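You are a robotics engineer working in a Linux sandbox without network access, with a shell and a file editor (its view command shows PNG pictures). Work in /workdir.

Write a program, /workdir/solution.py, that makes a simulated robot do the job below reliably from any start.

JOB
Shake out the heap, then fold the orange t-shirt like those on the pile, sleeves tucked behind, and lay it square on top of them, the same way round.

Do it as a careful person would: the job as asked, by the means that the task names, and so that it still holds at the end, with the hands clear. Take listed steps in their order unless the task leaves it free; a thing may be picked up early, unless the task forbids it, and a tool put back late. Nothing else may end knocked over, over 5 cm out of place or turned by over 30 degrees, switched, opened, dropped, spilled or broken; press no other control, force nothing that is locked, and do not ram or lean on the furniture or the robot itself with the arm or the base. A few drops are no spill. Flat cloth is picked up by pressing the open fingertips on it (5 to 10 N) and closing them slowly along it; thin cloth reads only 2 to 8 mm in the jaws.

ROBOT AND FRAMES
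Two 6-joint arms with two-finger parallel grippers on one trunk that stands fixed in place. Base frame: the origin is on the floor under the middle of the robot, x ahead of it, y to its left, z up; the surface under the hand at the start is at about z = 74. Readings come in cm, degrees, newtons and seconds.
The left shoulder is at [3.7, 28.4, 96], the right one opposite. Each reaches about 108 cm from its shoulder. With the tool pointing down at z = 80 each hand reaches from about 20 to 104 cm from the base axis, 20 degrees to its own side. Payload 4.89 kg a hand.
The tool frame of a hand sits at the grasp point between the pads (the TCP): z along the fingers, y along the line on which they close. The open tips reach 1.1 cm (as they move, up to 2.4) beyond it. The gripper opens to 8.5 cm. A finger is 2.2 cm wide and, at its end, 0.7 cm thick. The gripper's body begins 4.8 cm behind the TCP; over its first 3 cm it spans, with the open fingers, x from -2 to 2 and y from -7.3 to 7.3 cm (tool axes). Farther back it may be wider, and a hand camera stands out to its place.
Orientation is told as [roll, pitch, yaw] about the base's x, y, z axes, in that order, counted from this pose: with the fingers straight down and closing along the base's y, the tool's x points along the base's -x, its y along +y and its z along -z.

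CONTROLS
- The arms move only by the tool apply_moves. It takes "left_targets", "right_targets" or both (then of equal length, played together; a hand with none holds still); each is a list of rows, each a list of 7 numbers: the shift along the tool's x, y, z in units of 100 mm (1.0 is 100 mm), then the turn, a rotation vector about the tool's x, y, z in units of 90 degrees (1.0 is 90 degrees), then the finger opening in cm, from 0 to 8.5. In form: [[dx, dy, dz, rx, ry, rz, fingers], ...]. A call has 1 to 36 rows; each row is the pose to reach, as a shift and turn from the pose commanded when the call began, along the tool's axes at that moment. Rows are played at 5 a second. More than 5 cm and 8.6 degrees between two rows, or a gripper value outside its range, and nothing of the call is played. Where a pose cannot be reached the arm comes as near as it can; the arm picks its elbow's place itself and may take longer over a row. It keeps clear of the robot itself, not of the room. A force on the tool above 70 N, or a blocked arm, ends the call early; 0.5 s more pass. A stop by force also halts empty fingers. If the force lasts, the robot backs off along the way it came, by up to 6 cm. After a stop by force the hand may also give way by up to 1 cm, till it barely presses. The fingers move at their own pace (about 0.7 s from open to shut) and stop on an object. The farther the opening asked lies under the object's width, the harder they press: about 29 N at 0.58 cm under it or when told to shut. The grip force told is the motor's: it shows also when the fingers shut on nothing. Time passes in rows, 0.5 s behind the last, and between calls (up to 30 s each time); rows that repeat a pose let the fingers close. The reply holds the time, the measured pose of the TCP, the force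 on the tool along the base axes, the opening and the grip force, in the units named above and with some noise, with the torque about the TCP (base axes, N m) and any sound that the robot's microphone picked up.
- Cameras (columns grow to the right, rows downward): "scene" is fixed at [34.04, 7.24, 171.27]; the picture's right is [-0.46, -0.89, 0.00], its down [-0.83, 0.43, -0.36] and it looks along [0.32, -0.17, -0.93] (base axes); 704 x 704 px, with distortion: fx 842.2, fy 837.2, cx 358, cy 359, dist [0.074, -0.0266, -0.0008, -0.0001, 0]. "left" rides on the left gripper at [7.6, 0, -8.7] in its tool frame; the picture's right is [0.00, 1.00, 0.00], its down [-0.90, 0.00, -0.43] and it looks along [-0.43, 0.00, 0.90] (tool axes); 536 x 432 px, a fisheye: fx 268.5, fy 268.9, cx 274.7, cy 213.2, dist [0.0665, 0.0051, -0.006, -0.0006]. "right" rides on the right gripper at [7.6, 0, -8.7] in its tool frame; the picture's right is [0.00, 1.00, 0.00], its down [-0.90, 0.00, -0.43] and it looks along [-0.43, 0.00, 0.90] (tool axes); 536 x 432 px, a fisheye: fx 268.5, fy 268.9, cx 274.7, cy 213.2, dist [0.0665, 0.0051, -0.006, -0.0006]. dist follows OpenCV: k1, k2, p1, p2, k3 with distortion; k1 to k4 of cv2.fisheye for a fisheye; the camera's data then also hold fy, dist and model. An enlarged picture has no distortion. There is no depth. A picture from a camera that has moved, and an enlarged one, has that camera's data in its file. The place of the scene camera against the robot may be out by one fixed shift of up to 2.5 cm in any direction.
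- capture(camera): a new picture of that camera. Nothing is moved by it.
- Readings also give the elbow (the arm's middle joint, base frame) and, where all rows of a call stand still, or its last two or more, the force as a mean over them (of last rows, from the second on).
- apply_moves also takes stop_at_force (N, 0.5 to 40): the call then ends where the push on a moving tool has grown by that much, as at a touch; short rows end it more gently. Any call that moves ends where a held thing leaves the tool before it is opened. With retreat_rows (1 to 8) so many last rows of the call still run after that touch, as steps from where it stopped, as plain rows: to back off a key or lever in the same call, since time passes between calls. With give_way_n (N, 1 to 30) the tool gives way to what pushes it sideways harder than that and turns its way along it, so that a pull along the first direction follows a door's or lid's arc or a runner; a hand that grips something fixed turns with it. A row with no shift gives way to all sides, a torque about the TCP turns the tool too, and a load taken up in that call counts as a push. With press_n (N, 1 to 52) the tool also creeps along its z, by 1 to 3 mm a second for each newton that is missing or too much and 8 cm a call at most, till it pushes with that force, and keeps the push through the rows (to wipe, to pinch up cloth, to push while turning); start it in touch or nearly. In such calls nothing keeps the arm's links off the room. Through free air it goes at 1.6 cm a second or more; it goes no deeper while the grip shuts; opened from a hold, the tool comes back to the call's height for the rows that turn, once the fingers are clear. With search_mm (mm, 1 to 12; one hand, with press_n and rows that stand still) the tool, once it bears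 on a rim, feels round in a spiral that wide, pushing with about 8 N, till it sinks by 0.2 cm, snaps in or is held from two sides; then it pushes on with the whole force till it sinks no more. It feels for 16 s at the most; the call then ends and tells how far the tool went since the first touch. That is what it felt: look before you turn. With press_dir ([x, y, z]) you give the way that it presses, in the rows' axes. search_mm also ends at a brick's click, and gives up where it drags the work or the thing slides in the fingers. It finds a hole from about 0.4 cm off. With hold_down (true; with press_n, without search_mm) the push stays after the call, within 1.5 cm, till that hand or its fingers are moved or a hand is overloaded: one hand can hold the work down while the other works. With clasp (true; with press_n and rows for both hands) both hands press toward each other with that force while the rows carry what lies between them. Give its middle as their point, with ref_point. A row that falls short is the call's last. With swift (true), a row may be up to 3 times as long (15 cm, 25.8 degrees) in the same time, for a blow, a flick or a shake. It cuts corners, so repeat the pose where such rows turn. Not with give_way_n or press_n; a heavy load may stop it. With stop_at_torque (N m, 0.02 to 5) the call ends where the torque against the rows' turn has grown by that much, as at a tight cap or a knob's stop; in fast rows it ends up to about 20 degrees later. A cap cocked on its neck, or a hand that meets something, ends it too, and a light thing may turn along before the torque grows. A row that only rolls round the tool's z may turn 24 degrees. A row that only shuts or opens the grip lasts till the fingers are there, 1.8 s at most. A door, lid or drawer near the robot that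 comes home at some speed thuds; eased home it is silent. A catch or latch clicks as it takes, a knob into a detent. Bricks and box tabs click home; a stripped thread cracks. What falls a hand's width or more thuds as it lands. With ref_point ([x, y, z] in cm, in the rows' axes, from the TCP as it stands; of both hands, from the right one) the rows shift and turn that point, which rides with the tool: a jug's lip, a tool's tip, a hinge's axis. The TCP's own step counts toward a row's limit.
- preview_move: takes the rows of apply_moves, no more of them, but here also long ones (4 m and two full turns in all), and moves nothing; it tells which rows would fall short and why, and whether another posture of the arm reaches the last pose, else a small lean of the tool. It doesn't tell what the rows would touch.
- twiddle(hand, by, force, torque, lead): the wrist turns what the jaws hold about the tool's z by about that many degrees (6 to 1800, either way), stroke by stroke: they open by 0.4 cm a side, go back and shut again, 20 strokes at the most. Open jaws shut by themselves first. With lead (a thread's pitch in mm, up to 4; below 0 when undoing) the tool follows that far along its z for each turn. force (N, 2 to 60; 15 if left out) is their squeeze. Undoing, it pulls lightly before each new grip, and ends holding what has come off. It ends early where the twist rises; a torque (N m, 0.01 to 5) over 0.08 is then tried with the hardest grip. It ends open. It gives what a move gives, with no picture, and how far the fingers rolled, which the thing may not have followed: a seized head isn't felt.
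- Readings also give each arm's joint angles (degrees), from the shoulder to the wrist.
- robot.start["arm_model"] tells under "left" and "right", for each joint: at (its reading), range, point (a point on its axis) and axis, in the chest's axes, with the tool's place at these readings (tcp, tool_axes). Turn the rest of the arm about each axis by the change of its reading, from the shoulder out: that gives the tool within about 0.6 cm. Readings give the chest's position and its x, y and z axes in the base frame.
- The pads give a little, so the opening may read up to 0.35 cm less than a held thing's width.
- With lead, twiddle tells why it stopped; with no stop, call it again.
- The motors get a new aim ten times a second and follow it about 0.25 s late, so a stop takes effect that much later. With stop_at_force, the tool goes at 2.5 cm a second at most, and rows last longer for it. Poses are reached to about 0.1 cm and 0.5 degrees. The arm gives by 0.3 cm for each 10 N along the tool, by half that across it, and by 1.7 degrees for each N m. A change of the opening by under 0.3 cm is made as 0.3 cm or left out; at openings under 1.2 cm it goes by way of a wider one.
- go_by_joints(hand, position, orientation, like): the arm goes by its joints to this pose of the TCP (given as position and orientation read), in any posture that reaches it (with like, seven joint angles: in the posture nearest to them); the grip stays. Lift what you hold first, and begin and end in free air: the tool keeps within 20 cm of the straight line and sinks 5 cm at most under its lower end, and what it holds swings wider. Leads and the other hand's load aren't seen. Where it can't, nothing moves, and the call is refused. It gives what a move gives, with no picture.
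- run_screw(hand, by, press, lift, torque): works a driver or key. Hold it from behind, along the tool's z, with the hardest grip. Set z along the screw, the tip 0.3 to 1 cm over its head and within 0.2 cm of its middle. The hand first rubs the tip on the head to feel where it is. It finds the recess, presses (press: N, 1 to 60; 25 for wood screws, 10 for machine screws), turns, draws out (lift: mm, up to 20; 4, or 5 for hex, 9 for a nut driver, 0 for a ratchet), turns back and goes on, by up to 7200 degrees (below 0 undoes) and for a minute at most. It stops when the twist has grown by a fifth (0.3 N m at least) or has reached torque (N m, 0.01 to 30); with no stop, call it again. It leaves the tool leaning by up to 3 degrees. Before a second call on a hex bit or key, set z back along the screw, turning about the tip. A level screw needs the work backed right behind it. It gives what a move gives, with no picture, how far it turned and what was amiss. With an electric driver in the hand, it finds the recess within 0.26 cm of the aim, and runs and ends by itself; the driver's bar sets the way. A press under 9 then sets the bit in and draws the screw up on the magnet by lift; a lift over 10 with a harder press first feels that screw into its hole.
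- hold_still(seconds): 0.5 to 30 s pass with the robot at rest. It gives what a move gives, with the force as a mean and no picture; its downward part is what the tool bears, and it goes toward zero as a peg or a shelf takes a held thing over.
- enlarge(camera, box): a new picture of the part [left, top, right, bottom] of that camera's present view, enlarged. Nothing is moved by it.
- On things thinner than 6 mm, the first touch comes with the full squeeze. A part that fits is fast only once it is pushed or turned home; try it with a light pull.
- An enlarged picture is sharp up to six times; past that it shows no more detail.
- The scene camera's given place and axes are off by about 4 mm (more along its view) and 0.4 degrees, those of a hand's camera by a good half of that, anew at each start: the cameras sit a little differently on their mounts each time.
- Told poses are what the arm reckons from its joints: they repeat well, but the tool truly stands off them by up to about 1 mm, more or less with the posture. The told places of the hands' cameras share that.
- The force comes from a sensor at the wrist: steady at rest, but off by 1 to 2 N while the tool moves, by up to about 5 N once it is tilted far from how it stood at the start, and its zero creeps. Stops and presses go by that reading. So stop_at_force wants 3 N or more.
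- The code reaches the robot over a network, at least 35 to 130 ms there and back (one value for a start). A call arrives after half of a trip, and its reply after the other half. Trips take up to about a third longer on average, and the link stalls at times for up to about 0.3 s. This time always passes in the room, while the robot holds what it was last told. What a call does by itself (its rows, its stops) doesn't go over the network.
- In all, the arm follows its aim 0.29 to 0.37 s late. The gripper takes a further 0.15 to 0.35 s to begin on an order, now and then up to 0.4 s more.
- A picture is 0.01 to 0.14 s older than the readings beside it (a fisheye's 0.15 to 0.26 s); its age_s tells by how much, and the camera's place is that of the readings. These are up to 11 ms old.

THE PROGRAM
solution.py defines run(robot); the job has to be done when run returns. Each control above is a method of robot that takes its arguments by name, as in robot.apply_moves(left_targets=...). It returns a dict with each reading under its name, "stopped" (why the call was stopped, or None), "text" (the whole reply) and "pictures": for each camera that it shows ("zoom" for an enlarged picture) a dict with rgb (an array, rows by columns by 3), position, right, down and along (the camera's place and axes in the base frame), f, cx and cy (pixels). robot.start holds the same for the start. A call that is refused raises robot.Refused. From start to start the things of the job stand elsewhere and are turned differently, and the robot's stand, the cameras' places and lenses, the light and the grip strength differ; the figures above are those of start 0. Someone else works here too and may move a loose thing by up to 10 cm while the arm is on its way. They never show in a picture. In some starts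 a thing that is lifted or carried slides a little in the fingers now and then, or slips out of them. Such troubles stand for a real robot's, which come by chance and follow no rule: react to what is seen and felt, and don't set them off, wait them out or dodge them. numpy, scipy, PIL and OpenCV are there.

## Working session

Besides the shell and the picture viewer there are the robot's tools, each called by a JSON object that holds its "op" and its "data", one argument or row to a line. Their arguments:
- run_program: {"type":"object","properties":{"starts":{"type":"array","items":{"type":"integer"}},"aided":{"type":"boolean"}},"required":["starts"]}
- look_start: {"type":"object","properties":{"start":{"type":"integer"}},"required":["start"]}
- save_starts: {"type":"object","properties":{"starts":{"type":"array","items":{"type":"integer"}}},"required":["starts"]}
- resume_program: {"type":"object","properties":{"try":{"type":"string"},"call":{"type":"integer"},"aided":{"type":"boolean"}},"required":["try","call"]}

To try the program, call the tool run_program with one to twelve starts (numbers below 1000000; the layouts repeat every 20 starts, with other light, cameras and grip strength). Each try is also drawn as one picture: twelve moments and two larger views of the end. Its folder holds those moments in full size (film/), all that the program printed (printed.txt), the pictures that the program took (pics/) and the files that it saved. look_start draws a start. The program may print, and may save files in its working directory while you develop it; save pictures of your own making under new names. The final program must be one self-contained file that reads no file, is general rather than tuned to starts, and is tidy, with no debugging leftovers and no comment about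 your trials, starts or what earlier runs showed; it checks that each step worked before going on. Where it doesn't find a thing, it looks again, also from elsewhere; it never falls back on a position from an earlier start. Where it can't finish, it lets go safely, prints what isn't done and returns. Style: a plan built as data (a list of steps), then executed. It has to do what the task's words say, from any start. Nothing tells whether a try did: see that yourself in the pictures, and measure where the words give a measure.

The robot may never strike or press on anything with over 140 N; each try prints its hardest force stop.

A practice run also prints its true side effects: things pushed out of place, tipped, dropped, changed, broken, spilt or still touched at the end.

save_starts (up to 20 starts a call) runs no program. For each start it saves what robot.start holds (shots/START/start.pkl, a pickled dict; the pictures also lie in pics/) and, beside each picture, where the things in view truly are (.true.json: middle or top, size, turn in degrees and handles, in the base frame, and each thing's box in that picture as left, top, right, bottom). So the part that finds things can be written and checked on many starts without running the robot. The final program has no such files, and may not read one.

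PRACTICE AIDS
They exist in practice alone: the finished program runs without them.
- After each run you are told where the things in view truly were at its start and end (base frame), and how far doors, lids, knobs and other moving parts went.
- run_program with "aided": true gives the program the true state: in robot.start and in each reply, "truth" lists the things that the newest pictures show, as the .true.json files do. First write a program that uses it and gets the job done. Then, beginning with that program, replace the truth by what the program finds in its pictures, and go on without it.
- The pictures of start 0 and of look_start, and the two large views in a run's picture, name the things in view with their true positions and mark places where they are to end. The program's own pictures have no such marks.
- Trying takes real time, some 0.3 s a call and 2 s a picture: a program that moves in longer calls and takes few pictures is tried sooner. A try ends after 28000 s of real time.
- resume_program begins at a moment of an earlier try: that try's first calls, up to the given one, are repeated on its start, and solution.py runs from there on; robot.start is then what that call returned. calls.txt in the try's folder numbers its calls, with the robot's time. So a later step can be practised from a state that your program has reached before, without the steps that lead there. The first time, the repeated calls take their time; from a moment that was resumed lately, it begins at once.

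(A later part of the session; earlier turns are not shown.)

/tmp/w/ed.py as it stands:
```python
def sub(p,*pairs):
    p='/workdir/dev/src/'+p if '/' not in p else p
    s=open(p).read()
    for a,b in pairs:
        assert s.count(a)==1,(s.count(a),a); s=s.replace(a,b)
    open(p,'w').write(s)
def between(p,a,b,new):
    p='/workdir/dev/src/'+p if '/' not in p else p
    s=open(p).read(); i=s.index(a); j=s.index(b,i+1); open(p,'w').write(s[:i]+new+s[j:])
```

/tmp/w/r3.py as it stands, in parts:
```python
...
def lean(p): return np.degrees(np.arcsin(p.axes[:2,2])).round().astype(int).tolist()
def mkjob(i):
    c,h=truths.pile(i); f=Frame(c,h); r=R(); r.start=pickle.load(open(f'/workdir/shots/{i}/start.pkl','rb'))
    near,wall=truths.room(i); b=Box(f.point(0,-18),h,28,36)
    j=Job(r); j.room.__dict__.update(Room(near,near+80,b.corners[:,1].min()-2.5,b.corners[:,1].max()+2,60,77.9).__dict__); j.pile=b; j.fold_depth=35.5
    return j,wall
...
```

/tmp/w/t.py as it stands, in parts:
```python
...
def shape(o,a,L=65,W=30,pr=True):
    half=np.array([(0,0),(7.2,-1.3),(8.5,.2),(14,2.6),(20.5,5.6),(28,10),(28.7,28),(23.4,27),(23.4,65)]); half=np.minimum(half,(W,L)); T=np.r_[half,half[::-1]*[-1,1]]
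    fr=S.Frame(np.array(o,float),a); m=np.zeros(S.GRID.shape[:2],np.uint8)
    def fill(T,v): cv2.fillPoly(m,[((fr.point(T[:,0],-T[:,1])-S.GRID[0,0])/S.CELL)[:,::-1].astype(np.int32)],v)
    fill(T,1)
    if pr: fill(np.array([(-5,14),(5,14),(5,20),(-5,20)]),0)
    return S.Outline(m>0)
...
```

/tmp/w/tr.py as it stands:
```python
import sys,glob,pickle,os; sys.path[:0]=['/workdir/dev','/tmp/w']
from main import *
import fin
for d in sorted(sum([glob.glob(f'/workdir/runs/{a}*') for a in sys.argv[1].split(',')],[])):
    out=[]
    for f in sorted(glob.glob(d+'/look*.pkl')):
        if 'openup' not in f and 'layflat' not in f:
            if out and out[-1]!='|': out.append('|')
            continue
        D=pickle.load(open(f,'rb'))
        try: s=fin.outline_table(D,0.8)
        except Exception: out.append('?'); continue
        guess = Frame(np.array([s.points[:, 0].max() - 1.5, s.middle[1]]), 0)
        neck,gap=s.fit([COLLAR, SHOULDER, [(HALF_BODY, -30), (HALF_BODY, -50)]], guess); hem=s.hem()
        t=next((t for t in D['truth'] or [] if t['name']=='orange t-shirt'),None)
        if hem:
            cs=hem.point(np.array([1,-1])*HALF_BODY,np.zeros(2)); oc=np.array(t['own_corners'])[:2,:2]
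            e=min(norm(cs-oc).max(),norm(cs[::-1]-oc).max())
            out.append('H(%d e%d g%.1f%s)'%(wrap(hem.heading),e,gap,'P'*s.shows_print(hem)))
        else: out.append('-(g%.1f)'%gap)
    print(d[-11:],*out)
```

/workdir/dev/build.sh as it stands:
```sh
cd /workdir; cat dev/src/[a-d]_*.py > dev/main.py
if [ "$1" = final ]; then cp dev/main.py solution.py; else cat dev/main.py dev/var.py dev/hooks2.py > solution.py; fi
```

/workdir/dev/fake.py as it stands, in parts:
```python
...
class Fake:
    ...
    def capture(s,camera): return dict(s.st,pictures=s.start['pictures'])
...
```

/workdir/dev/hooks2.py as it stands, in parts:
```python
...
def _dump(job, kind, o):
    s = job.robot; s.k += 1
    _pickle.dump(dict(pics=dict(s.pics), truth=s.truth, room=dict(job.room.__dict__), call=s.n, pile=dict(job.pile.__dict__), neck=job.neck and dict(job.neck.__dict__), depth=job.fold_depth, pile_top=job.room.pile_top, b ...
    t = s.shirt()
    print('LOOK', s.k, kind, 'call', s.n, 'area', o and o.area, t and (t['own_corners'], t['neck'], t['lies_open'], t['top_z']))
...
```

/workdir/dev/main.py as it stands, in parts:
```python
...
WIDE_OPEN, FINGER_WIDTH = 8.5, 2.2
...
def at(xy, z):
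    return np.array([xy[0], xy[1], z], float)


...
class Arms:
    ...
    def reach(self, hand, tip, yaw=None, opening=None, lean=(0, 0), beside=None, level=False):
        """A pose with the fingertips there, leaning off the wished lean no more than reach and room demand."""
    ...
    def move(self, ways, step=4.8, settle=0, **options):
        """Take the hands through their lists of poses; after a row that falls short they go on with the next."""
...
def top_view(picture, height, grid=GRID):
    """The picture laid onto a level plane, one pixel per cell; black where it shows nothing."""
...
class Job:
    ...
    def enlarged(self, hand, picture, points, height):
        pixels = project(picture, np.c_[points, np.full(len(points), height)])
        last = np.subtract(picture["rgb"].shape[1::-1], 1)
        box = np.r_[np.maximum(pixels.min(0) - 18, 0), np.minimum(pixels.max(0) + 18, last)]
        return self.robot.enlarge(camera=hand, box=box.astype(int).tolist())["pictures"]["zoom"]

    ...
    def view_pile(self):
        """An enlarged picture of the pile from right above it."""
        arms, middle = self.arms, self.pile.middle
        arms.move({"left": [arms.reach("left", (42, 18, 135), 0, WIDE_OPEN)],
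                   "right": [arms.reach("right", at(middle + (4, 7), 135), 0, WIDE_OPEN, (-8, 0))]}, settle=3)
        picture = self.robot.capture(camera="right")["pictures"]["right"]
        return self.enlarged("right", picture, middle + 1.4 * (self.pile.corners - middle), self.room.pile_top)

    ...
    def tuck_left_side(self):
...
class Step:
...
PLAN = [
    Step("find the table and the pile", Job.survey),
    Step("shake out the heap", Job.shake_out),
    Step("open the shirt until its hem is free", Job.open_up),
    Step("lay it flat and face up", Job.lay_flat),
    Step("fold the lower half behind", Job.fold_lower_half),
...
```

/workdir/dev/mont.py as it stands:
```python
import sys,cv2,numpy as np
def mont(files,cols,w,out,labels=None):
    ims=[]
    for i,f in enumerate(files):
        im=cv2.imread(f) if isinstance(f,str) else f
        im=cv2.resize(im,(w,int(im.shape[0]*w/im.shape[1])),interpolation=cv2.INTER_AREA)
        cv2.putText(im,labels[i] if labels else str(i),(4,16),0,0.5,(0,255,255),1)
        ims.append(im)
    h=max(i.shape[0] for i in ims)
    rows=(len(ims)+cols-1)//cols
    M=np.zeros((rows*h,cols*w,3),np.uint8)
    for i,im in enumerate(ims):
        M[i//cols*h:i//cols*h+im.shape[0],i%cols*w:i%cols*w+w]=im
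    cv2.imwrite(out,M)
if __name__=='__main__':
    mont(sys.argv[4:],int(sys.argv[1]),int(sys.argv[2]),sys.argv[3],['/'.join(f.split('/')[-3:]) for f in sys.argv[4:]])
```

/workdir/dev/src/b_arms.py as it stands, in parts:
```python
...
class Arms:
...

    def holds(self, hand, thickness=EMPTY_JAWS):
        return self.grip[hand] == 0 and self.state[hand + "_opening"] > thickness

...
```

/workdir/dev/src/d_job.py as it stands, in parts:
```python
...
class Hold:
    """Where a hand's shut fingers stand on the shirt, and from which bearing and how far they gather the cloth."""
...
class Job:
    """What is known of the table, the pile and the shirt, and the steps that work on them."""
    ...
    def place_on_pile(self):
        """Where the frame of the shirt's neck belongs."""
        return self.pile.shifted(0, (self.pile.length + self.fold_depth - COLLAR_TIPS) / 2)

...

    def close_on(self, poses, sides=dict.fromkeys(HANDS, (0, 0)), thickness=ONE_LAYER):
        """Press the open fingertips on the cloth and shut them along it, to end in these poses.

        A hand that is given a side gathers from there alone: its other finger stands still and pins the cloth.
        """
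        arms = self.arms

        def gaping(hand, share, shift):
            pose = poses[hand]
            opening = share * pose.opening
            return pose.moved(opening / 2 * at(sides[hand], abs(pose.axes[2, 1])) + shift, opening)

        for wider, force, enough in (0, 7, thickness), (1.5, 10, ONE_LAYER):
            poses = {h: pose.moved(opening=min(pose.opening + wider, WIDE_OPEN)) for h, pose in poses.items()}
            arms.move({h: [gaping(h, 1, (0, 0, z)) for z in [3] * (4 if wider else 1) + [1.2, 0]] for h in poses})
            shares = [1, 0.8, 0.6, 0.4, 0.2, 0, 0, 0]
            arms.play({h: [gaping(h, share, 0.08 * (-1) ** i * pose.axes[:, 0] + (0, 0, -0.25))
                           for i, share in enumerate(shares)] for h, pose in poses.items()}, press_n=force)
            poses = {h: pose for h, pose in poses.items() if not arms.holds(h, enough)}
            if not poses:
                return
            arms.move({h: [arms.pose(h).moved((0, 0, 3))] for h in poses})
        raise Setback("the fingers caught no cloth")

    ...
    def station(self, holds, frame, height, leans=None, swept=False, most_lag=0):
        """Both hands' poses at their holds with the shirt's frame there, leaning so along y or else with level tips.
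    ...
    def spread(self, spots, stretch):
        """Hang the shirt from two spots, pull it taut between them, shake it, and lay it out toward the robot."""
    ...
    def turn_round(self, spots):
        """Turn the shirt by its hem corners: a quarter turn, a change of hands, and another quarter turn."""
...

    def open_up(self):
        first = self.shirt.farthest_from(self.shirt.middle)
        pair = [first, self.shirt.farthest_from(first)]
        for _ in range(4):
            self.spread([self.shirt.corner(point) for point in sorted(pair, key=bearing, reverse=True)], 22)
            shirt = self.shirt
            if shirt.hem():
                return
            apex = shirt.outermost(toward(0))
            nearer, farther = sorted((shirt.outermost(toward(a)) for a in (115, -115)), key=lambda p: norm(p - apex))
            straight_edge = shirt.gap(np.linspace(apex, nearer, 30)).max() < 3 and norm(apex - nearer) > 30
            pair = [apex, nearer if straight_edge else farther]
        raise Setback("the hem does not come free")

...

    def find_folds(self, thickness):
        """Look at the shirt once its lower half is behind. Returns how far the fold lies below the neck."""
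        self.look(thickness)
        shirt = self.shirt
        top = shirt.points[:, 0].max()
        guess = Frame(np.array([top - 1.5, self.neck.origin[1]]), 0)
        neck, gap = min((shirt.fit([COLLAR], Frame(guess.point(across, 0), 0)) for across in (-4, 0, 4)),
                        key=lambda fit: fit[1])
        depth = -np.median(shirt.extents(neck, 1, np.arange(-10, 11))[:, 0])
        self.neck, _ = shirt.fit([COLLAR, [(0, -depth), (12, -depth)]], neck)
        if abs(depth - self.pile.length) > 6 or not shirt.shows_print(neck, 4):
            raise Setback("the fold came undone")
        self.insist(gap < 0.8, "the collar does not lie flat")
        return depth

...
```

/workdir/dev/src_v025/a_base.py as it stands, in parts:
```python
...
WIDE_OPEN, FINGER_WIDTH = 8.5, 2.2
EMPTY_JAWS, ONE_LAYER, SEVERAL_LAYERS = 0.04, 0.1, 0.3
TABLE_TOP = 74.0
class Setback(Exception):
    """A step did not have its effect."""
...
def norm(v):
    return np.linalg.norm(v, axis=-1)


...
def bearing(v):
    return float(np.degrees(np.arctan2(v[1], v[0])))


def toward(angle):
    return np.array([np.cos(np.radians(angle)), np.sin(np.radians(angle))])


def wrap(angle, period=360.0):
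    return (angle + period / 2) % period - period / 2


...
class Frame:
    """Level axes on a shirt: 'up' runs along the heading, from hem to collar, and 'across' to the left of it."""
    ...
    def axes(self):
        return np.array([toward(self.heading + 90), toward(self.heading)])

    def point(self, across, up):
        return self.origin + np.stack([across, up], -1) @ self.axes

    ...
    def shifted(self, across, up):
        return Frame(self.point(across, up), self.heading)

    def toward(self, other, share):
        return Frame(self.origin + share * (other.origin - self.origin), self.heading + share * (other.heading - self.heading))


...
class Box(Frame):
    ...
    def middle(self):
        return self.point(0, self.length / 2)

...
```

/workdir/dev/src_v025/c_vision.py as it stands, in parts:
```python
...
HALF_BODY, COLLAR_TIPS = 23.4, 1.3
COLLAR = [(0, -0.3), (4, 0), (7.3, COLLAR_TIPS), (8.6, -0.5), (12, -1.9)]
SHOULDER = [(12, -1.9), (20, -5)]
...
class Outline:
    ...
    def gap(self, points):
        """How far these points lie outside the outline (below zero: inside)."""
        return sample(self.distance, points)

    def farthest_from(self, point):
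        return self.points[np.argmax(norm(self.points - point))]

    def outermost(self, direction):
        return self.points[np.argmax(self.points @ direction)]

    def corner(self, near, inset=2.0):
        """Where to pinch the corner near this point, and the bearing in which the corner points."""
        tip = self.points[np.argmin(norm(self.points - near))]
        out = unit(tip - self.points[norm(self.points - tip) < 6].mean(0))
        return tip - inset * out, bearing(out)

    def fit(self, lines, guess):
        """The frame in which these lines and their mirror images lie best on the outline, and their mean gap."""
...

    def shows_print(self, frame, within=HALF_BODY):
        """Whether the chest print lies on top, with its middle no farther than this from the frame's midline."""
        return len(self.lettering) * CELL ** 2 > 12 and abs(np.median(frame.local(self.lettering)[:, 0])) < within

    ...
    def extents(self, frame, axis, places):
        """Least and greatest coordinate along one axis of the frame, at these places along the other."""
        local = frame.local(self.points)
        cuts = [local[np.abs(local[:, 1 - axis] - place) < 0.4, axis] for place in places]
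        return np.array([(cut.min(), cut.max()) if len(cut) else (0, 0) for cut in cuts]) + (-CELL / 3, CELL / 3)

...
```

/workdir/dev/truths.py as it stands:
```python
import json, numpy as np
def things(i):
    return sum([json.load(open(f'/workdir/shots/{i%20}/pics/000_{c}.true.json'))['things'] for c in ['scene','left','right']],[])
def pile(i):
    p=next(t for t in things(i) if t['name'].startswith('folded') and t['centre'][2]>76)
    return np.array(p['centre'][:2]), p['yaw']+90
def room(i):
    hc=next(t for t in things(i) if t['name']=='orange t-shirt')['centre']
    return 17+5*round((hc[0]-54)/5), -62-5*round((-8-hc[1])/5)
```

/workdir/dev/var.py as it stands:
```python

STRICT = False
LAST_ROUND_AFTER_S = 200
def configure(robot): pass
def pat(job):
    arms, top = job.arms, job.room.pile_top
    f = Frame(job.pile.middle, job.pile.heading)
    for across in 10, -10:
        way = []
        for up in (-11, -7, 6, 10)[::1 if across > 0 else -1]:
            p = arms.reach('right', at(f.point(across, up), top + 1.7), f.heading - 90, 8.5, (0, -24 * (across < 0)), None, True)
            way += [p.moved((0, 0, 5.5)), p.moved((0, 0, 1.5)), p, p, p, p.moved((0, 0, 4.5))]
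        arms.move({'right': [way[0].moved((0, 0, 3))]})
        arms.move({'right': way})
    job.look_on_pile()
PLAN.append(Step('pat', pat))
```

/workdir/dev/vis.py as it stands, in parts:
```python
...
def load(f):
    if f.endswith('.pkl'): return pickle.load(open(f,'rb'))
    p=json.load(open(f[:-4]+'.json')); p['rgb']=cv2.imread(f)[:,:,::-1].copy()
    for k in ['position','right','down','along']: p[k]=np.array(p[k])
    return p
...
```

```bash
cd /workdir; sed -i "s/'P'\*s.shows_print(hem)/'P'*int(s.shows_print(hem))/" /tmp/w/tr.py; python3 /tmp/w/tr.py 013,017,024,025,026 2>&1 | cut -c1-330
```

```text
/013_start0 H(-118 e4 g3.4) H(-2 e5 g0.6P) |
013_start12 -(g2.1) H(-178 e2 g1.3) H(1 e5 g0.5) H(-91 e3 g3.5) H(0 e5 g0.5P) |
013_start13 -(g2.2) H(177 e2 g1.2) H(1 e3 g0.5P) |
013_start16 -(g2.0) H(-177 e3 g1.3) H(0 e3 g0.5) H(-88 e3 g4.6) H(-2 e5 g0.6P) |
013_start17 -(g2.6) H(-175 e2 g1.3) H(-1 e3 g0.8P) |
013_start18 -(g2.2) H(-171 e1 g1.3) H(-1 e2 g0.7P) |
013_start19 -(g2.2) H(-176 e1 g1.4) H(-2 e3 g0.6P) |
/013_start2 H(178 e2 g1.3) H(1 e3 g0.4) H(-92 e2 g4.6) H(0 e5 g0.6P) |
/013_start3 -(g5.7) H(-171 e2 g1.3) H(0 e4 g0.7P) |
/013_start4 H(-116 e6 g3.1) H(-1 e4 g0.6P) |
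/013_start5 -(g2.2) H(174 e1 g1.4) H(0 e2 g0.4P) |
/013_start9 -(g2.9) -(g2.1) -(g1.2) -(g2.7) | -(g3.2) H(-1 e10 g1.2P) H(0 e9 g0.9P) H(0 e9 g0.7P) | H(-176 e5 g1.4P) H(-87 e4 g5.6) H(-3 e4 g2.1P) H(-6 e5 g0.5P) |
/017_start1 -(g2.7) H(-173 e1 g1.8) H(-1 e4 g0.5P) |
017_start10 -(g2.8) H(175 e1 g1.2) H(1 e3 g0.4) H(-89 e3 g5.1) H(0 e4 g0.6P) H(-2 e4 g0.3P) |
017_start11 -(g5.4) -(g2.2) -(g2.8) H(0 e13 g1.3) H(0 e12 g0.9) H(0 e13 g0.8) H(0 e13 g0.8) H(0 e13 g0.8) H(-90 e13 g4.1) H(0 e13 g1.0P) | -(g3.3) H(-1 e12 g1.3P)
017_start14 -(g1.9) H(179 e3 g1.4) H(0 e3 g0.3) H(-90 e4 g5.0) H(1 e1 g0.7P) |
017_start15 H(129 e2 g4.1) H(1 e5 g0.4) H(-88 e5 g4.6) H(-1 e2 g0.4P) |
017_start20 H(-129 e11 g3.6P) -(g4.5) H(83 e7 g3.3P) H(-89 e8 g5.4) H(0 e4 g0.7P) |
017_start23 -(g2.7) H(-1 e5 g0.8P) -(g1.0) | -(g2.3) H(173 e0 g1.2) H(0 e3 g0.5P) |
017_start24 -(g3.6) H(177 e1 g1.2P) H(-88 e2 g5.4) H(0 e5 g0.5P) |
017_start38 H(-177 e1 g1.3) H(0 e3 g0.5P) |
/017_start6 -(g5.7) H(-4 e7 g1.0) H(2 e7 g0.7) H(-87 e7 g4.9) H(5 e4 g0.9P) H(-4 e6 g0.7P) |
/017_start7 -(g3.3) H(-179 e1 g1.4) H(2 e4 g0.3) H(-89 e3 g3.6) H(0 e3 g0.5P) |
/017_start8 -(g2.3) H(-176 e0 g1.3) H(0 e3 g0.5P) |
024_start40 -(g3.5) | -(g2.2) H(-177 e0 g1.2) H(0 e3 g0.3) H(-89 e2 g4.5) H(1 e2 g0.3P) |
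024_start42 H(177 e2 g1.4) H(2 e2 g0.3) H(-90 e4 g5.0) H(0 e3 g0.6P) |
024_start43 -(g3.1) H(-1 e7 g1.1P) -(g1.0) | -(g2.3) H(177 e1 g1.4) H(0 e4 g0.5P) |
024_start44 -(g2.1) H(-178 e2 g1.4) H(0 e4 g0.5P) |
024_start45 -(g2.7) H(173 e2 g1.3) H(0 e2 g0.4) H(-89 e3 g4.8) H(1 e4 g0.5P) |
024_start47 H(179 e3 g1.3) H(2 e2 g0.3) H(-90 e2 g4.0) H(0 e2 g0.4P) |
024_start49 -(g2.8) H(175 e1 g1.5) H(2 e4 g0.3) H(-89 e4 g4.3) H(-4 e4 g0.5P) | -(g2.2) H(-179 e1 g1.3) H(1 e4 g0.3) H(-90 e3 g4.2) H(0 e3 g0.7P) |
024_start52 H(-94 e45 g1.5) H(-89 e52 g1.7) H(88 e47 g1.3) H(-88 e2 g1.9) H(0 e5 g0.5P) |
024_start53 -(g3.4) H(1 e3 g0.4P) | H(-179 e1 g1.3) H(-1 e3 g0.5P) |
024_start54 H(177 e3 g1.4) H(1 e4 g0.4) H(-89 e3 g4.8) H(-2 e2 g0.6P) |
024_start56 H(175 e2 g1.3) H(0 e3 g0.5) H(-88 e4 g4.8) H(-1 e2 g0.5P) |
024_start59 H(148 e50 g4.9) H(-167 e2 g1.2) H(0 e3 g0.6P) |
025_start64 -(g2.1) -(g3.0) H(3 e50 g1.0P) H(-164 e2 g1.4P) H(98 e29 g5.3) H(0 e5 g2.1P) -(g2.1) | H(-178 e1 g1.3) H(0 e3 g0.5P) |
025_start69 H(118 e1 g3.2) H(1 e5 g0.7) H(-89 e6 g4.7) H(-1 e4 g0.3P) |
025_start76 -(g2.1) H(-179 e0 g1.4) H(1 e3 g0.4) | -(g2.4) H(176 e1 g1.4) | H(174 e2 g1.4) H(0 e2 g0.5) H(-88 e1 g4.3) H(0 e4 g0.6P) |
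025_start79 -(g2.2) | -(g2.1) | -(g2.1) H(-176 e1 g1.5) H(0 e4 g0.5P) |
026_start61 -(g2.2) H(-179 e1 g1.3) H(-1 e3 g0.5P) |
026_start65 H(125 e23 g2.7) -(g2.4) | -(g4.2) H(0 e18 g1.7) H(3 e18 g1.1) H(0 e18 g1.0) H(0 e18 g0.9) H(0 e18 g0.9) H(0 e18 g0.9) | -(g4.6) H(167 e4 g1.2P) H(-89 e4 g4.3) H(0 e6 g0.3P)
026_start66 -(g3.1) -(g3.3) H(166 e1 g1.2) H(0 e3 g0.6P) |
026_start67 -(g2.0) H(-175 e2 g1.2) H(2 e3 g0.4) H(-89 e2 g2.4) H(0 e2 g0.4P) |
026_start68 -(g2.4) -(g3.1) H(-164 e2 g1.3P) H(-88 e4 g4.4) H(-1 e2 g0.9P) H(-2 e2 g0.5P) |
026_start70 H(132 e16 g3.7) H(90 e9 g3.0P) H(94 e28 g4.9) H(1 e7 g0.5P) |
026_start71 -(g3.1) H(-1 e6 g0.8P) |
026_start74 -(g8.2) | -(g3.1) H(-2 e54 g1.2) -(g1.1) | -(g5.2) H(-1 e8 g2.5P) H(0 e11 g1.9P) -(g1.5)
026_start75 -(g2.8) H(178 e1 g1.4) H(1 e2 g0.6) H(-89 e4 g3.7) H(-1 e6 g0.3P) |
026_start84 -(g2.3) H(179 e2 g1.5) H(1 e2 g0.5P) |
026_start96 H(177 e1 g1.5) H(0 e3 g0.3) H(-88 e4 g3.9) H(0 e3 g0.3P) |
026_start99 -(g2.2) H(178 e0 g1.3) H(0 e3 g0.4P) |
```

```bash
cd /workdir; python3 - <<'E'
import sys; sys.path.insert(0,'/tmp/w')
from ed import *
sub('a_base.py',("EMPTY_JAWS, ONE_LAYER, SEVERAL_LAYERS = 0.04, 0.1, 0.3","ONE_LAYER, SEVERAL_LAYERS = 0.11, 0.3"))
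sub('b_arms.py',("thickness=EMPTY_JAWS","thickness=ONE_LAYER"))
sub('c_vision.py',('''    def shows_print(self''','''    def neck(self):
        """The frame of the neck if the shirt lies spread with its collar away from the robot, and the fit's gap."""
        guess = Frame(np.array([self.points[:, 0].max() - 1.5, self.middle[1]]), 0)
        return self.fit([COLLAR, SHOULDER, [(HALF_BODY, -30), (HALF_BODY, -50)]], guess)

    def free_ends(self):
        """Two points to hang a half-open shirt from: its far corners, or else its far tip and a tip at one side."""
        corners = [self.outermost(toward(angle)) for angle in (55, -55)]
        if self.neck()[1] < 1.25 and norm(corners[0] - corners[1]) > 33:
            return corners
        apex = self.outermost(toward(0))
        nearer, farther = sorted((self.outermost(toward(a)) for a in (115, -115)), key=lambda p: norm(p - apex))
        straight_edge = self.gap(np.linspace(apex, nearer, 30)).max() < 3 and norm(apex - nearer) > 30
        return [apex, nearer if straight_edge else farther]

    def shows_print(self'''))
between('d_job.py','    def open_up(self):','    def find_folds(','''    def spread_by(self, points):
        self.spread([self.shirt.corner(point) for point in sorted(points, key=bearing, reverse=True)], 22)

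    def spread_by_hem(self, hem):
        """Lay the shirt out from its hem corners, turned round if it would otherwise come to lie face down."""
        corners = sorted((hem.point(side * (HALF_BODY + 2), -2) for side in (1, -1)), key=bearing, reverse=True)
        turns_over = toward(hem.heading) @ toward(bearing(corners[0] - corners[1]) - 90) < 0
        spots = [self.shirt.corner(corner) for corner in corners]
        if self.shirt.shows_print(hem) if turns_over else abs(wrap(hem.heading)) < 20:
            self.turn_round(spots)
        else:
            self.spread(spots, 10)

    def open_up(self):
        end = self.shirt.farthest_from(self.shirt.middle)
        self.spread_by([end, self.shirt.farthest_from(end)])
        if self.shirt.area < 1400:
            raise Setback("the shirt stays bunched")

    def lay_flat(self):
        for _ in range(9):
            shirt, hem = self.shirt, self.shirt.hem()
            self.neck, gap = shirt.neck()
            flat = gap < 0.7 and np.diff(shirt.extents(self.neck, 0, [-32, -42, -52])).min() > 2 * HALF_BODY - 1.2
            if flat and shirt.shows_print(self.neck, 2.2):
                return
            if hem and (abs(wrap(hem.heading)) >= 20 or flat and not shirt.shows_print(hem)):
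                self.spread_by_hem(hem)
            else:
                self.spread_by(shirt.free_ends())
        raise Setback("the shirt does not lie flat and face up")

''')
E
cat dev/mkres.py; cat > /tmp/w/r4.py <<'E'
import sys; sys.path[:0]=['/workdir/dev','/tmp/w']
from r3 import *
for i in range(20):
    j,wall=mkjob(i); f=j.place_on_pile().shifted(-1.2,0); out=[]
    for H in [Hold(11.3,-32.2,90,5.5),Hold(11.3,-31.5,120,5.5),Hold(11.6,-30,150,6),Hold(13.5,-31.5,180,4.5)]:
        a=j.station({'left':H,'right':Hold(10.4,-8.7,90,6.8)},f,78.7)['left']
        out+=['|',lean(a),'%.2f %.1f'%(abs(a.axes[2,1]),a.strain)]
    print(i,j.pile.middle.round(),*out)
E
python3 /tmp/w/r4.py; grep -E "STEP|LOOK" runs/026_start67/printed.txt | tail -9 | cut -c1-90
```

```text
"""mkres.py look.pkl : prints code that restores the Job's knowledge"""
import sys, pickle, numpy as np
d=pickle.load(open(sys.argv[1],'rb')); p=d['pile']
print('def restore(job):')
print('    job.room.__dict__.update(%r)'%{k:float(v) for k,v in d['room'].items()})
print('    job.pile = Box(np.array(%r), %r, %r, %r)'%(p['origin'].tolist(),float(p['heading']),float(p['width']),float(p['length'])))
print('    job.room.pile_top = 77.9; job.clutter = GRID[..., 1] > job.room.left')
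0 [ 50. -46.] | [0, 0] 0.00 0.0 | [0, 0] 0.00 0.0 | [4, 0] 0.06 0.0 | [0, 0] 0.00 0.0
1 [ 46. -46.] | [0, 0] 0.00 0.0 | [0, 0] 0.00 0.0 | [4, 4] 0.02 0.0 | [0, 0] 0.00 0.0
2 [ 41. -44.] | [-12, -20] 0.36 0.0 | [-4, -12] 0.16 0.0 | [0, -8] 0.08 0.0 | [0, -8] 0.01 0.0
3 [ 58. -40.] | [0, 0] 0.00 0.0 | [0, 0] 0.00 0.0 | [4, 4] 0.03 0.0 | [0, 0] 0.00 0.0
4 [ 52. -54.] | [8, 0] 0.01 0.0 | [0, -4] 0.06 0.0 | [4, -4] 0.10 0.0 | [0, 0] 0.00 0.0
5 [ 48. -45.] | [0, -8] 0.13 0.0 | [4, -8] 0.15 0.0 | [4, -8] 0.10 0.0 | [0, -4] 0.02 0.0
6 [ 46. -45.] | [0, 0] 0.00 0.0 | [0, 0] 0.00 0.0 | [4, 4] 0.02 0.0 | [0, 0] 0.00 0.0
7 [ 41. -49.] | [-16, -24] 0.41 0.0 | [-42, -22] 0.02 0.0 | [-12, -24] 0.05 0.0 | [0, -20] 0.02 0.0
8 [ 42. -44.] | [-4, -8] 0.14 0.0 | [0, -4] 0.06 0.0 | [0, -8] 0.08 0.0 | [0, 0] 0.00 0.0
9 [ 41. -47.] | [-15, -28] 0.46 0.0 | [-4, -16] 0.20 0.0 | [-15, -28] 0.00 0.0 | [0, -20] 0.00 0.0
10 [ 44. -40.] | [0, 0] 0.00 0.0 | [0, 0] 0.00 0.0 | [4, 4] 0.03 0.0 | [0, 0] 0.00 0.0
11 [ 45. -45.] | [0, -8] 0.14 0.0 | [0, 0] 0.00 0.0 | [4, -4] 0.09 0.0 | [0, 0] 0.00 0.0
12 [ 46. -52.] | [-4, -8] 0.15 0.0 | [0, 0] 0.00 0.0 | [0, -8] 0.09 0.0 | [0, -4] 0.01 0.0
13 [ 41. -43.] | [-12, -24] 0.40 0.0 | [-4, -16] 0.20 0.0 | [0, -12] 0.10 0.0 | [0, -8] 0.00 0.0
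14 [ 42. -42.] | [-4, -12] 0.21 0.1 | [0, -8] 0.12 0.0 | [0, -12] 0.10 0.0 | [0, -4] 0.00 0.0
15 [ 49. -46.] | [0, 0] 0.00 0.0 | [0, 0] 0.00 0.0 | [4, 4] 0.02 0.0 | [0, 0] 0.00 0.0
16 [ 44. -58.] | [-8, -20] 0.35 0.0 | [-42, -22] 0.03 0.0 | [-15, -28] 0.04 0.0 | [-4, -28] 0.03 0.0
17 [ 53. -43.] | [0, 0] 0.00 0.0 | [0, 0] 0.00 0.0 | [4, 4] 0.02 0.0 | [0, 0] 0.00 0.0
18 [ 53. -52.] | [0, 0] 0.00 0.0 | [0, 0] 0.00 0.0 | [4, 0] 0.05 0.0 | [0, 0] 0.00 0.0
19 [ 44. -60.] | [-12, -28] 0.46 0.0 | [-42, -25] 0.01 0.0 | [-19, -35] 0.01 0.0 | [0, -48] 0.03 0.0
LOOK 10 tuckrightside call 116 area 1385.9375 ([[62.5, 23.1, 74.1], [60.4, -2.2, 74.5], [5
STEP bring the folded side over the pile call 116 t 279.4
STEP draw it to the pile's edge call 127 t 303.3
LOOK 11 final call 130 area 1196.0 ([[51.0, -28.2, 74.5], [48.2, -52.4, 78.4], [47.3, -43.
STEP tuck the left side and sleeve behind and lay the shirt down call 130 t 308.0
STEP see that it lies square on the pile call 136 t 330.3
LOOK 12 final call 139 area 975.1875 ([[51.1, -48.9, 79.1], [48.9, -53.4, 78.4], [47.8, -4
STEP pat call 139 t 334.9
LOOK 13 final call 146 area 979.8125 ([[51.0, -48.8, 79.0], [48.9, -53.4, 78.4], [47.8, -4
```

```bash
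cd /workdir; cat > dev/stereo.py <<'E'

def stereo(job, tag, middle=None, top=None):
    import pickle
    arms = job.arms; pics = []
    middle = job.pile.middle if middle is None else middle; top = top or job.room.pile_top
    corners = middle + np.array([(-22, -19), (22, -19), (22, 21), (-22, 21)])
    arms.move({'left': [arms.reach('left', (42, 30 + max(middle[1], -12) + 14, 135), 0, WIDE_OPEN)]})
    for dx, dy, lean in (4, 2, (-8, -2)), (4, 16, (-8, -18)), (20, 6, (-26, -6)):
        arms.move({'right': [arms.reach('right', at(middle + (dx + 4, dy), top + 44), 0, WIDE_OPEN, lean)]}, settle=3)
        p = job.robot.capture(camera='right')['pictures']['right']
        pics.append(job.enlarged('right', p, corners, top))
    pickle.dump(dict(pics=pics, middle=middle, top=top, heading=job.pile.heading, truth=job.robot.shirt()), open('stereo_%02d_%s.pkl' % (job.robot.k, tag), 'wb'))
    print('STEREO', tag, job.robot.shirt() and job.robot.shirt()['top_z'])
E
cat > dev/x6.py <<'E'
STRICT = False
def configure(robot): pass
def resumed(job):
    restore(job)
    job.fold_depth, job.offset = 35.9, np.array([-1.5, -0.7])
    stereo(job, 'before')
    job.view_pile()
    job.tuck_left_side()
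    job.view_pile()
    stereo(job, 'after')
PLAN[:] = [Step('resume', resumed)]
MOST_SETBACKS = 0
E
cat > dev/bx.sh <<'E'
cd /workdir; cat dev/src/[a-d]_*.py > dev/main.py
( cat dev/main.py dev/stereo.py; [ -n "$2" ] && python3 dev/mkres.py $2; cat dev/$1.py dev/hooks2.py ) > solution.py; python3 -m py_compile solution.py
E
sed -i 's#cat dev/main.py dev/var.py#cat dev/main.py dev/stereo.py dev/var.py#' dev/build.sh
grep FOLDS runs/026_start67/printed.txt | cut -c1-50; sh dev/bx.sh x6 runs/026_start67/look11_final.pkl
```

```text
FOLDS depth 36.6 [71.5  2. ] 0.9 edges [[-23.3, -2
FOLDS depth 36.2 [70.9  1.5] 0.5 edges [[-13.5, -1
```

{"op": "resume_program", "data": {
  "try": "026_start67",
  "call": 130,
  "aided": true
}}

```text
start 67: the program ran to its end; ended at 356 s after 32 calls; force stops 0; side effects: none; picture: runs/027_start67/film.png
truly, at the start (base frame, cm): orange t-shirt middle [53.2, -14.2, 79.4], its own corners (two of the hem, then the upper outer ends) [[45.0, -10.2, 74.2], [47.5, -12.0, 74.2], [44.4, -19.0, 76.6], [45.5, -18.3, 74.1]], the middle of its top edge [56.2, -15.1, 82.7], 10% lying open; folded orange t-shirt middle [41.3, -49.3, 76.9], turned -93.0 degrees; folded orange t-shirt middle [43.0, -49.3, 74.9], turned -95.0 degrees
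truly, at the end (base frame, cm): orange t-shirt middle [40.3, -49.8, 79.4], its own corners (two of the hem, then the upper outer ends) [[51.0, -48.6, 79.2], [49.3, -53.6, 78.5], [48.2, -44.4, 78.0], [45.0, -47.7, 80.1]], the middle of its top edge [57.8, -50.1, 78.9], 28% lying open
```

```bash
cd /workdir; grep -E "STEREO|Could|out of reach" runs/027_start67/printed.txt | cut -c1-200; cat > /tmp/w/st.py <<'E'
"""usage: st.py cols width globs : rectified picture + height map"""
import sys,glob,pickle,os; sys.path[:0]=['/workdir/dev','/tmp/w']
from main import *
from mont import mont
RES=0.15
def heights(D,half=(21,23)):
    fr=Frame(D['middle'],D['heading']); U,V=np.meshgrid(np.arange(half[0],-half[0],-RES),np.arange(half[1],-half[1],-RES)); G=fr.point(U,V)
    zs=np.arange(-4.4,9,0.2); S=[]; rgb=[]
    for z in zs:
        vs=[top_view(p,D['top']+z,G) for p in D['pics']]; rgb.append(vs[0]); n=[]
        for v in vs:
            g=np.log(v.astype(np.float32).sum(-1)+10); g=cv2.GaussianBlur(g,(0,0),1.0)-cv2.GaussianBlur(g,(0,0),6); n.append(g/np.sqrt(cv2.GaussianBlur(g*g,(0,0),5)+1e-5))
        S.append(cv2.GaussianBlur(n[0]*n[1]+n[0]*n[2]+n[1]*n[2],(0,0),6)/3)
    S=np.array(S); C=(1-S)[:,::3,::3]; T=np.zeros_like(C); pen=np.minimum(0.035*np.abs(np.arange(len(zs))[:,None]-np.arange(len(zs)))**1.3,1.0).astype(np.float32)
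    for ax in 1,2:
        for sg in 1,-1:
            c=np.moveaxis(C,ax,0)[::sg]; t=np.moveaxis(T,ax,0)[::sg]; L=c[0]
            for i in range(len(c)):
                L=c[i]+(L[None]+pen[:,:,None]).min(1); L-=L.min(0); t[i]+=L
    k=cv2.resize(T.argmin(0).astype(np.float32),S.shape[:0:-1]); H=zs[0]+0.2*k
    im=np.take_along_axis(np.array(rgb),np.rint(k).astype(int)[None,...,None],0)[0]
    return im,H,U,V
if __name__=='__main__':
    ims=[];labs=[]
    for f in sum([sorted(glob.glob(p)) for p in sys.argv[3:]],[]):
        D=pickle.load(open(f,'rb')); im,H,U,V=heights(D)
        m=(abs(U)<12)&(V>-16)&(V<12); h=H[m]; t=D['truth'] and D['truth']['top_z']-D['top']
        lab=f.split('/')[-2].replace('start','')+' '+os.path.basename(f)[10:-4]; print(lab,'true top %.1f'%(t or 0),'p5/50/95/max',np.percentile(h,[5,50,95,100]).round(1),'sd %.2f'%h.std())
        c=cv2.applyColorMap(np.clip(H/6*255,0,255).astype(np.uint8),cv2.COLORMAP_TURBO)
        for lv in range(1,8): cv2.drawContours(c,cv2.findContours((H>lv).astype(np.uint8),cv2.RETR_LIST,cv2.CHAIN_APPROX_NONE)[0],-1,(0,0,0),1)
        im=np.clip(im[...,::-1]*(185/np.median(im[m][:,0])),0,255).astype(np.uint8)
        ims.append(np.hstack([im,c])); labs.append(lab)
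    mont(ims,int(sys.argv[1]),int(sys.argv[2]),'/tmp/w/a.png',labs)
E
python3 /tmp/w/st.py 2 800 "runs/027*/stereo*before*" "runs/027*/stereo*after*"
```

```text
STEREO before 81.9
STEREO after 82.9
027_67 before true top 4.0 p5/50/95/max [0.9 1.4 3.4 4.8] sd 0.84
027_67 after true top 5.0 p5/50/95/max [2.2 2.8 4.3 7.3] sd 0.70
```

View /tmp/w/a.png

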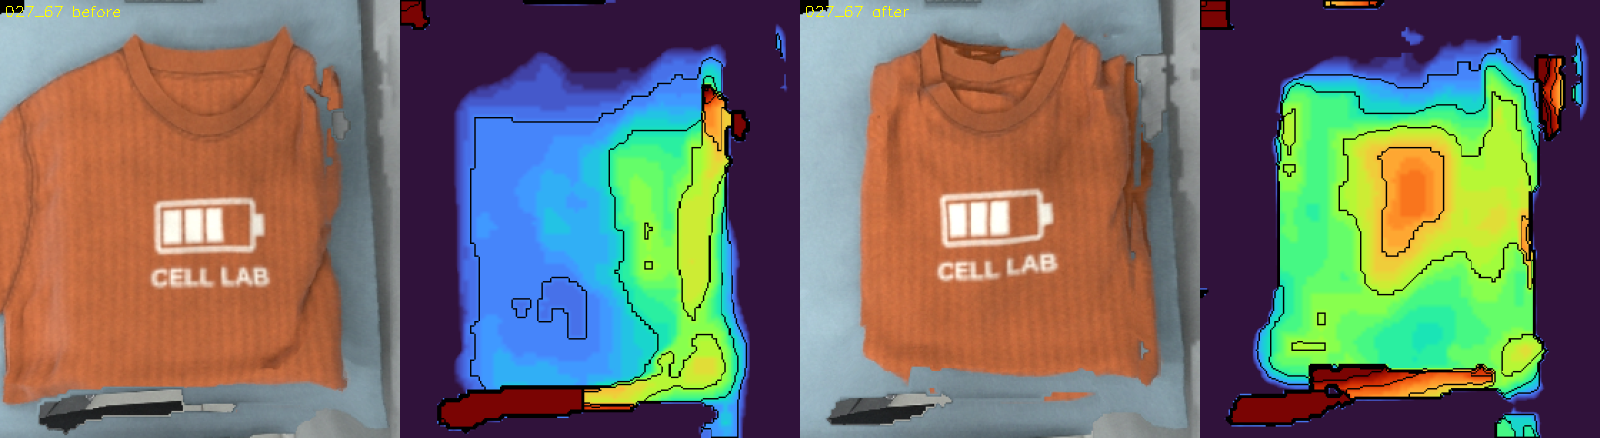

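```bash
cd /workdir; python3 - <<'E'
import sys; sys.path.insert(0,'/tmp/w')
from ed import *
E
cat > dev/x6.py <<'E'
STRICT = False
def configure(robot): pass
_tuck = Job.tuck
def resumed(job):
    restore(job)
    job.fold_depth, job.offset = 36.2, np.array([-1.5, -0.7])
    half, depth = job.pile.width / 2, job.fold_depth
    def tuck(self, hand, holds, *a):
        holds['left'] = VARIANT
        _tuck(self, hand, holds, *a)
    Job.tuck = tuck
    job.tuck_left_side()
    job.view_pile(); _dump(job, 'final', None)
PLAN[:] = [Step('resume', resumed)]
MOST_SETBACKS = 0
E
cat > /tmp/w/v6.sh <<'E'
cd /workdir; sed "s/VARIANT/$1/" dev/x6.py > dev/x6v.py; sh dev/bx.sh x6v runs/026_start67/look11_final.pkl
E
sh /tmp/w/v6.sh "Hold(half - 3.0, 4.8 - depth, 160, 5, 5)"
```

```text
(no output)
```

{"op": "resume_program", "data": {
  "try": "026_start67",
  "call": 130,
  "aided": true
}}

```text
start 67: the program ran to its end; ended at 334 s after 9 calls; force stops 0; side effects: none; picture: runs/028_start67/film.png
truly, at the start (base frame, cm): orange t-shirt middle [53.2, -14.2, 79.4], its own corners (two of the hem, then the upper outer ends) [[45.0, -10.2, 74.2], [47.5, -12.0, 74.2], [44.4, -19.0, 76.6], [45.5, -18.3, 74.1]], the middle of its top edge [56.2, -15.1, 82.7], 10% lying open; folded orange t-shirt middle [41.3, -49.3, 76.9], turned -93.0 degrees; folded orange t-shirt middle [43.0, -49.3, 74.9], turned -95.0 degrees
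truly, at the end (base frame, cm): orange t-shirt middle [39.3, -48.9, 79.3], its own corners (two of the hem, then the upper outer ends) [[50.2, -47.9, 78.7], [48.1, -52.5, 78.4], [47.4, -43.4, 78.1], [43.2, -51.6, 79.3]], the middle of its top edge [58.5, -49.9, 78.1], 28% lying open
```

```bash
cd /workdir; sh /tmp/w/v6.sh "Hold(half - 2.4, 3.6 - depth, 150, 4, 3.8)"
```

```text
(no output)
```

{"op": "resume_program", "data": {
  "try": "026_start67",
  "call": 130,
  "aided": true
}}

```text
start 67: the program ran to its end; ended at 334 s after 9 calls; force stops 0; side effects: none; picture: runs/029_start67/film.png
truly, at the start (base frame, cm): orange t-shirt middle [53.2, -14.2, 79.4], its own corners (two of the hem, then the upper outer ends) [[45.0, -10.2, 74.2], [47.5, -12.0, 74.2], [44.4, -19.0, 76.6], [45.5, -18.3, 74.1]], the middle of its top edge [56.2, -15.1, 82.7], 10% lying open; folded orange t-shirt middle [41.3, -49.3, 76.9], turned -93.0 degrees; folded orange t-shirt middle [43.0, -49.3, 74.9], turned -95.0 degrees
truly, at the end (base frame, cm): orange t-shirt middle [39.7, -49.5, 79.3], its own corners (two of the hem, then the upper outer ends) [[50.7, -47.1, 79.3], [48.3, -52.5, 78.4], [47.4, -43.7, 78.0], [45.4, -48.9, 80.0]], the middle of its top edge [58.6, -50.4, 78.1], 29% lying open
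```

```bash
cd /workdir; sh /tmp/w/v6.sh "Hold(half - 2.7, 3.8 - depth, 122, 5.2, 3.8)"
```

```text
(no output)
```

{"op": "resume_program", "data": {
  "try": "026_start67",
  "call": 130,
  "aided": true
}}

```text
start 67: the program ran to its end; ended at 339 s after 12 calls; force stops 0; side effects: none; picture: runs/030_start67/film.png
truly, at the start (base frame, cm): orange t-shirt middle [53.2, -14.2, 79.4], its own corners (two of the hem, then the upper outer ends) [[45.0, -10.2, 74.2], [47.5, -12.0, 74.2], [44.4, -19.0, 76.6], [45.5, -18.3, 74.1]], the middle of its top edge [56.2, -15.1, 82.7], 10% lying open; folded orange t-shirt middle [41.3, -49.3, 76.9], turned -93.0 degrees; folded orange t-shirt middle [43.0, -49.3, 74.9], turned -95.0 degrees
truly, at the end (base frame, cm): orange t-shirt middle [40.8, -51.0, 79.4], its own corners (two of the hem, then the upper outer ends) [[52.1, -48.8, 78.7], [50.0, -53.3, 78.4], [48.3, -44.5, 78.0], [45.6, -50.2, 80.0]], the middle of its top edge [59.7, -49.5, 78.1], 28% lying open
```

```bash
cd /workdir; for n in 028 029 030; do grep -h "^   #[3-6] " runs/${n}_*/printed.txt | sed 's/real [0-9]*//' | cut -c1-290; done; python3 /tmp/w/fin.py 5 390 /tmp/w/a.png "runs/026_start67/look1[12]*" "runs/02[89]_*/look*" "runs/030_*/look*"
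```

```text
   #3 rows 8 t 318.4 +3.1  L [27.8, -38.1, 80.8] [1, -22, -114] o0.68 F[-1.1, 1.4, 8.7] R [50.1, -41.0, 80.8] [0, 0, -4] o0.60 F[-0.2, 3.0, 8.6] {'press_n': 7} 
   #4 rows 11 t 322.9 +4.5  L [27.4, -55.9, 100.2] [11, -39, -118] o0.60 F[1.1, 1.3, 1.2] R [49.9, -58.7, 100.9] [-16, -1, -4] o0.48 F[-0.4, 0.4, 0.9]  
   #5 rows 10 t 327.3 +4.4  L [28.1, -36.2, 82.6] [9, -18, -116] o0.60 F[0.7, 0.1, 0.9] R [50.6, -39.2, 82.2] [0, 0, -4] o0.48 F[0.9, -0.2, 0.7]  
   #6 rows 7 t 329.4 +2.1  L [24.0, -30.9, 92.8] [6, -23, -115] o4.32 F[0.9, 1.2, 0.7] R [50.8, -35.4, 93.3] [0, 0, -4] o4.28 F[0.4, 0.0, -0.4]  
   #3 rows 8 t 318.4 +2.9  L [26.5, -37.5, 80.8] [3, -17, -124] o0.44 F[-0.4, 1.7, 6.6] R [50.2, -40.9, 80.8] [0, 0, -4] o0.48 F[-1.5, 2.9, 6.7] {'press_n': 7} 
   #4 rows 11 t 322.9 +4.5  L [26.4, -55.3, 100.5] [15, -34, -129] o0.40 F[0.6, 1.3, 1.3] R [49.7, -58.9, 100.9] [-16, -1, -4] o0.48 F[-0.5, 0.3, 0.4]  
   #5 rows 10 t 327.3 +4.4  L [26.9, -35.5, 82.5] [8, -19, -126] o0.40 F[0.6, -0.3, 1.2] R [50.5, -39.2, 82.3] [0, 0, -4] o0.48 F[0.4, -0.2, 0.8]  
   #6 rows 7 t 329.5 +2.2  L [24.4, -30.9, 93.1] [8, -19, -125] o4.32 F[0.6, 1.1, 0.3] R [50.8, -35.5, 93.3] [0, 0, -4] o4.28 F[0.7, 0.2, 0.2]  
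   #3 rows 8 t 317.9 +3.2  L [26.8, -37.8, 80.8] [-10, 15, 27] o0.29 F[-2.7, 3.3, 9.9] R [50.1, -40.9, 80.7] [0, 0, -4] o0.68 F[0.2, 1.7, 8.2] {'press_n': 7} 
   #4 rows 1 t 318.8 +0.9  L [26.8, -37.8, 83.2] [-10, 15, 27] o0.23 F[0.2, 0.3, 0.5]  
   #5 rows 6 t 320.7 +1.9  L [25.1, -35.0, 81.0] [-11, 14, 27] o6.72 F[0.2, 0.5, 1.0]  
   #6 rows 8 t 323.1 +2.4  L [26.7, -37.9, 80.7] [-10, 15, 27] o0.40 F[-3.5, 2.3, 8.9] {'press_n': 10} 
```

View /tmp/w/a.png

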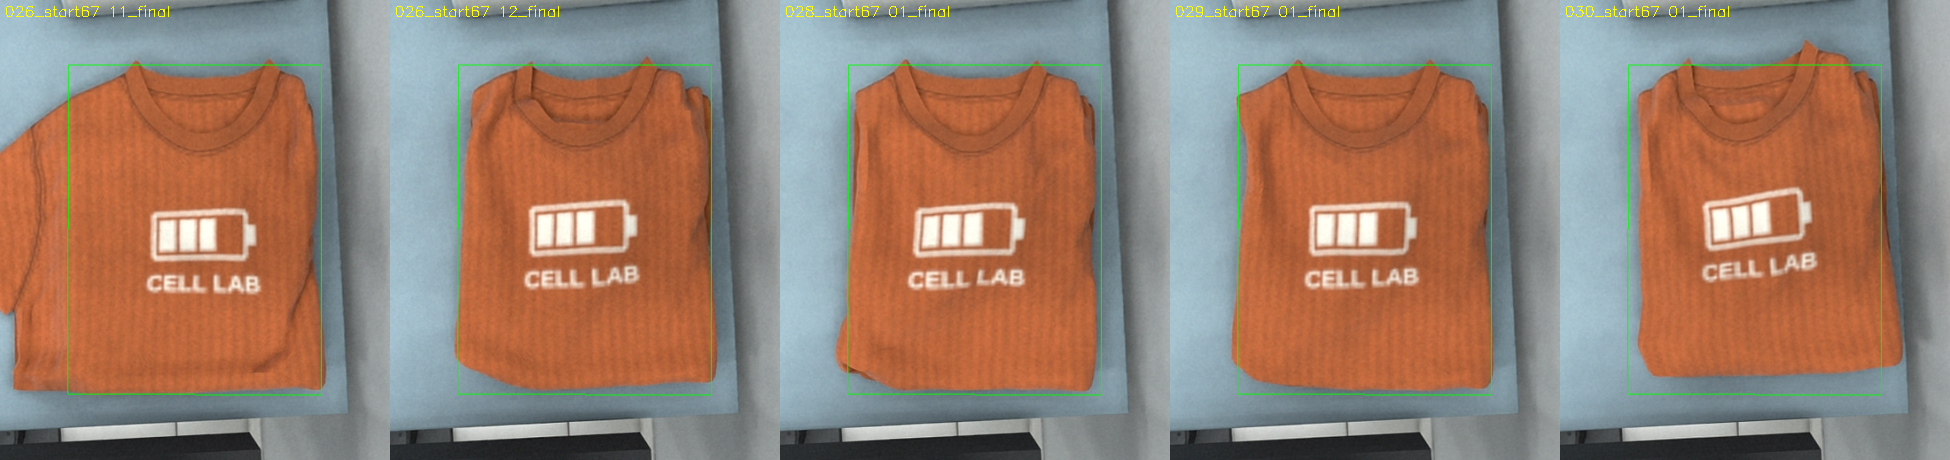

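```bash
cd /workdir; sh /tmp/w/v6.sh "Hold(half - 2.6, 3.1 - depth, 146, 4.2, 3.8)"
```

```text
(no output)
```

{"op": "resume_program", "data": {
  "try": "026_start67",
  "call": 130,
  "aided": true
}}

```text
start 67: the program ran to its end; ended at 335 s after 9 calls; force stops 0; side effects: none; picture: runs/031_start67/film.png
truly, at the start (base frame, cm): orange t-shirt middle [53.2, -14.2, 79.4], its own corners (two of the hem, then the upper outer ends) [[45.0, -10.2, 74.2], [47.5, -12.0, 74.2], [44.4, -19.0, 76.6], [45.5, -18.3, 74.1]], the middle of its top edge [56.2, -15.1, 82.7], 10% lying open; folded orange t-shirt middle [41.3, -49.3, 76.9], turned -93.0 degrees; folded orange t-shirt middle [43.0, -49.3, 74.9], turned -95.0 degrees
truly, at the end (base frame, cm): orange t-shirt middle [39.6, -49.9, 79.4], its own corners (two of the hem, then the upper outer ends) [[51.1, -48.2, 78.4], [48.3, -53.1, 78.4], [47.6, -44.0, 78.0], [46.1, -50.2, 78.6]], the middle of its top edge [58.4, -50.8, 78.1], 28% lying open
```

```bash
cd /workdir; sh /tmp/w/v6.sh "Hold(half - 1.6, 3.2 - depth, 180, 3.8, 2.5)"
```

```text
(no output)
```

{"op": "resume_program", "data": {
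  "try": "026_start67",
  "call": 130,
  "aided": true
}}

```text
start 67: the program ran to its end; ended at 333 s after 9 calls; force stops 0; side effects: none; picture: runs/032_start67/film.png
truly, at the start (base frame, cm): orange t-shirt middle [53.2, -14.2, 79.4], its own corners (two of the hem, then the upper outer ends) [[45.0, -10.2, 74.2], [47.5, -12.0, 74.2], [44.4, -19.0, 76.6], [45.5, -18.3, 74.1]], the middle of its top edge [56.2, -15.1, 82.7], 10% lying open; folded orange t-shirt middle [41.3, -49.3, 76.9], turned -93.0 degrees; folded orange t-shirt middle [43.0, -49.3, 74.9], turned -95.0 degrees
truly, at the end (base frame, cm): orange t-shirt middle [39.4, -49.3, 79.3], its own corners (two of the hem, then the upper outer ends) [[51.2, -46.3, 79.2], [47.2, -53.5, 78.4], [47.6, -44.1, 78.0], [45.1, -47.0, 79.4]], the middle of its top edge [58.4, -50.7, 78.1], 29% lying open
```

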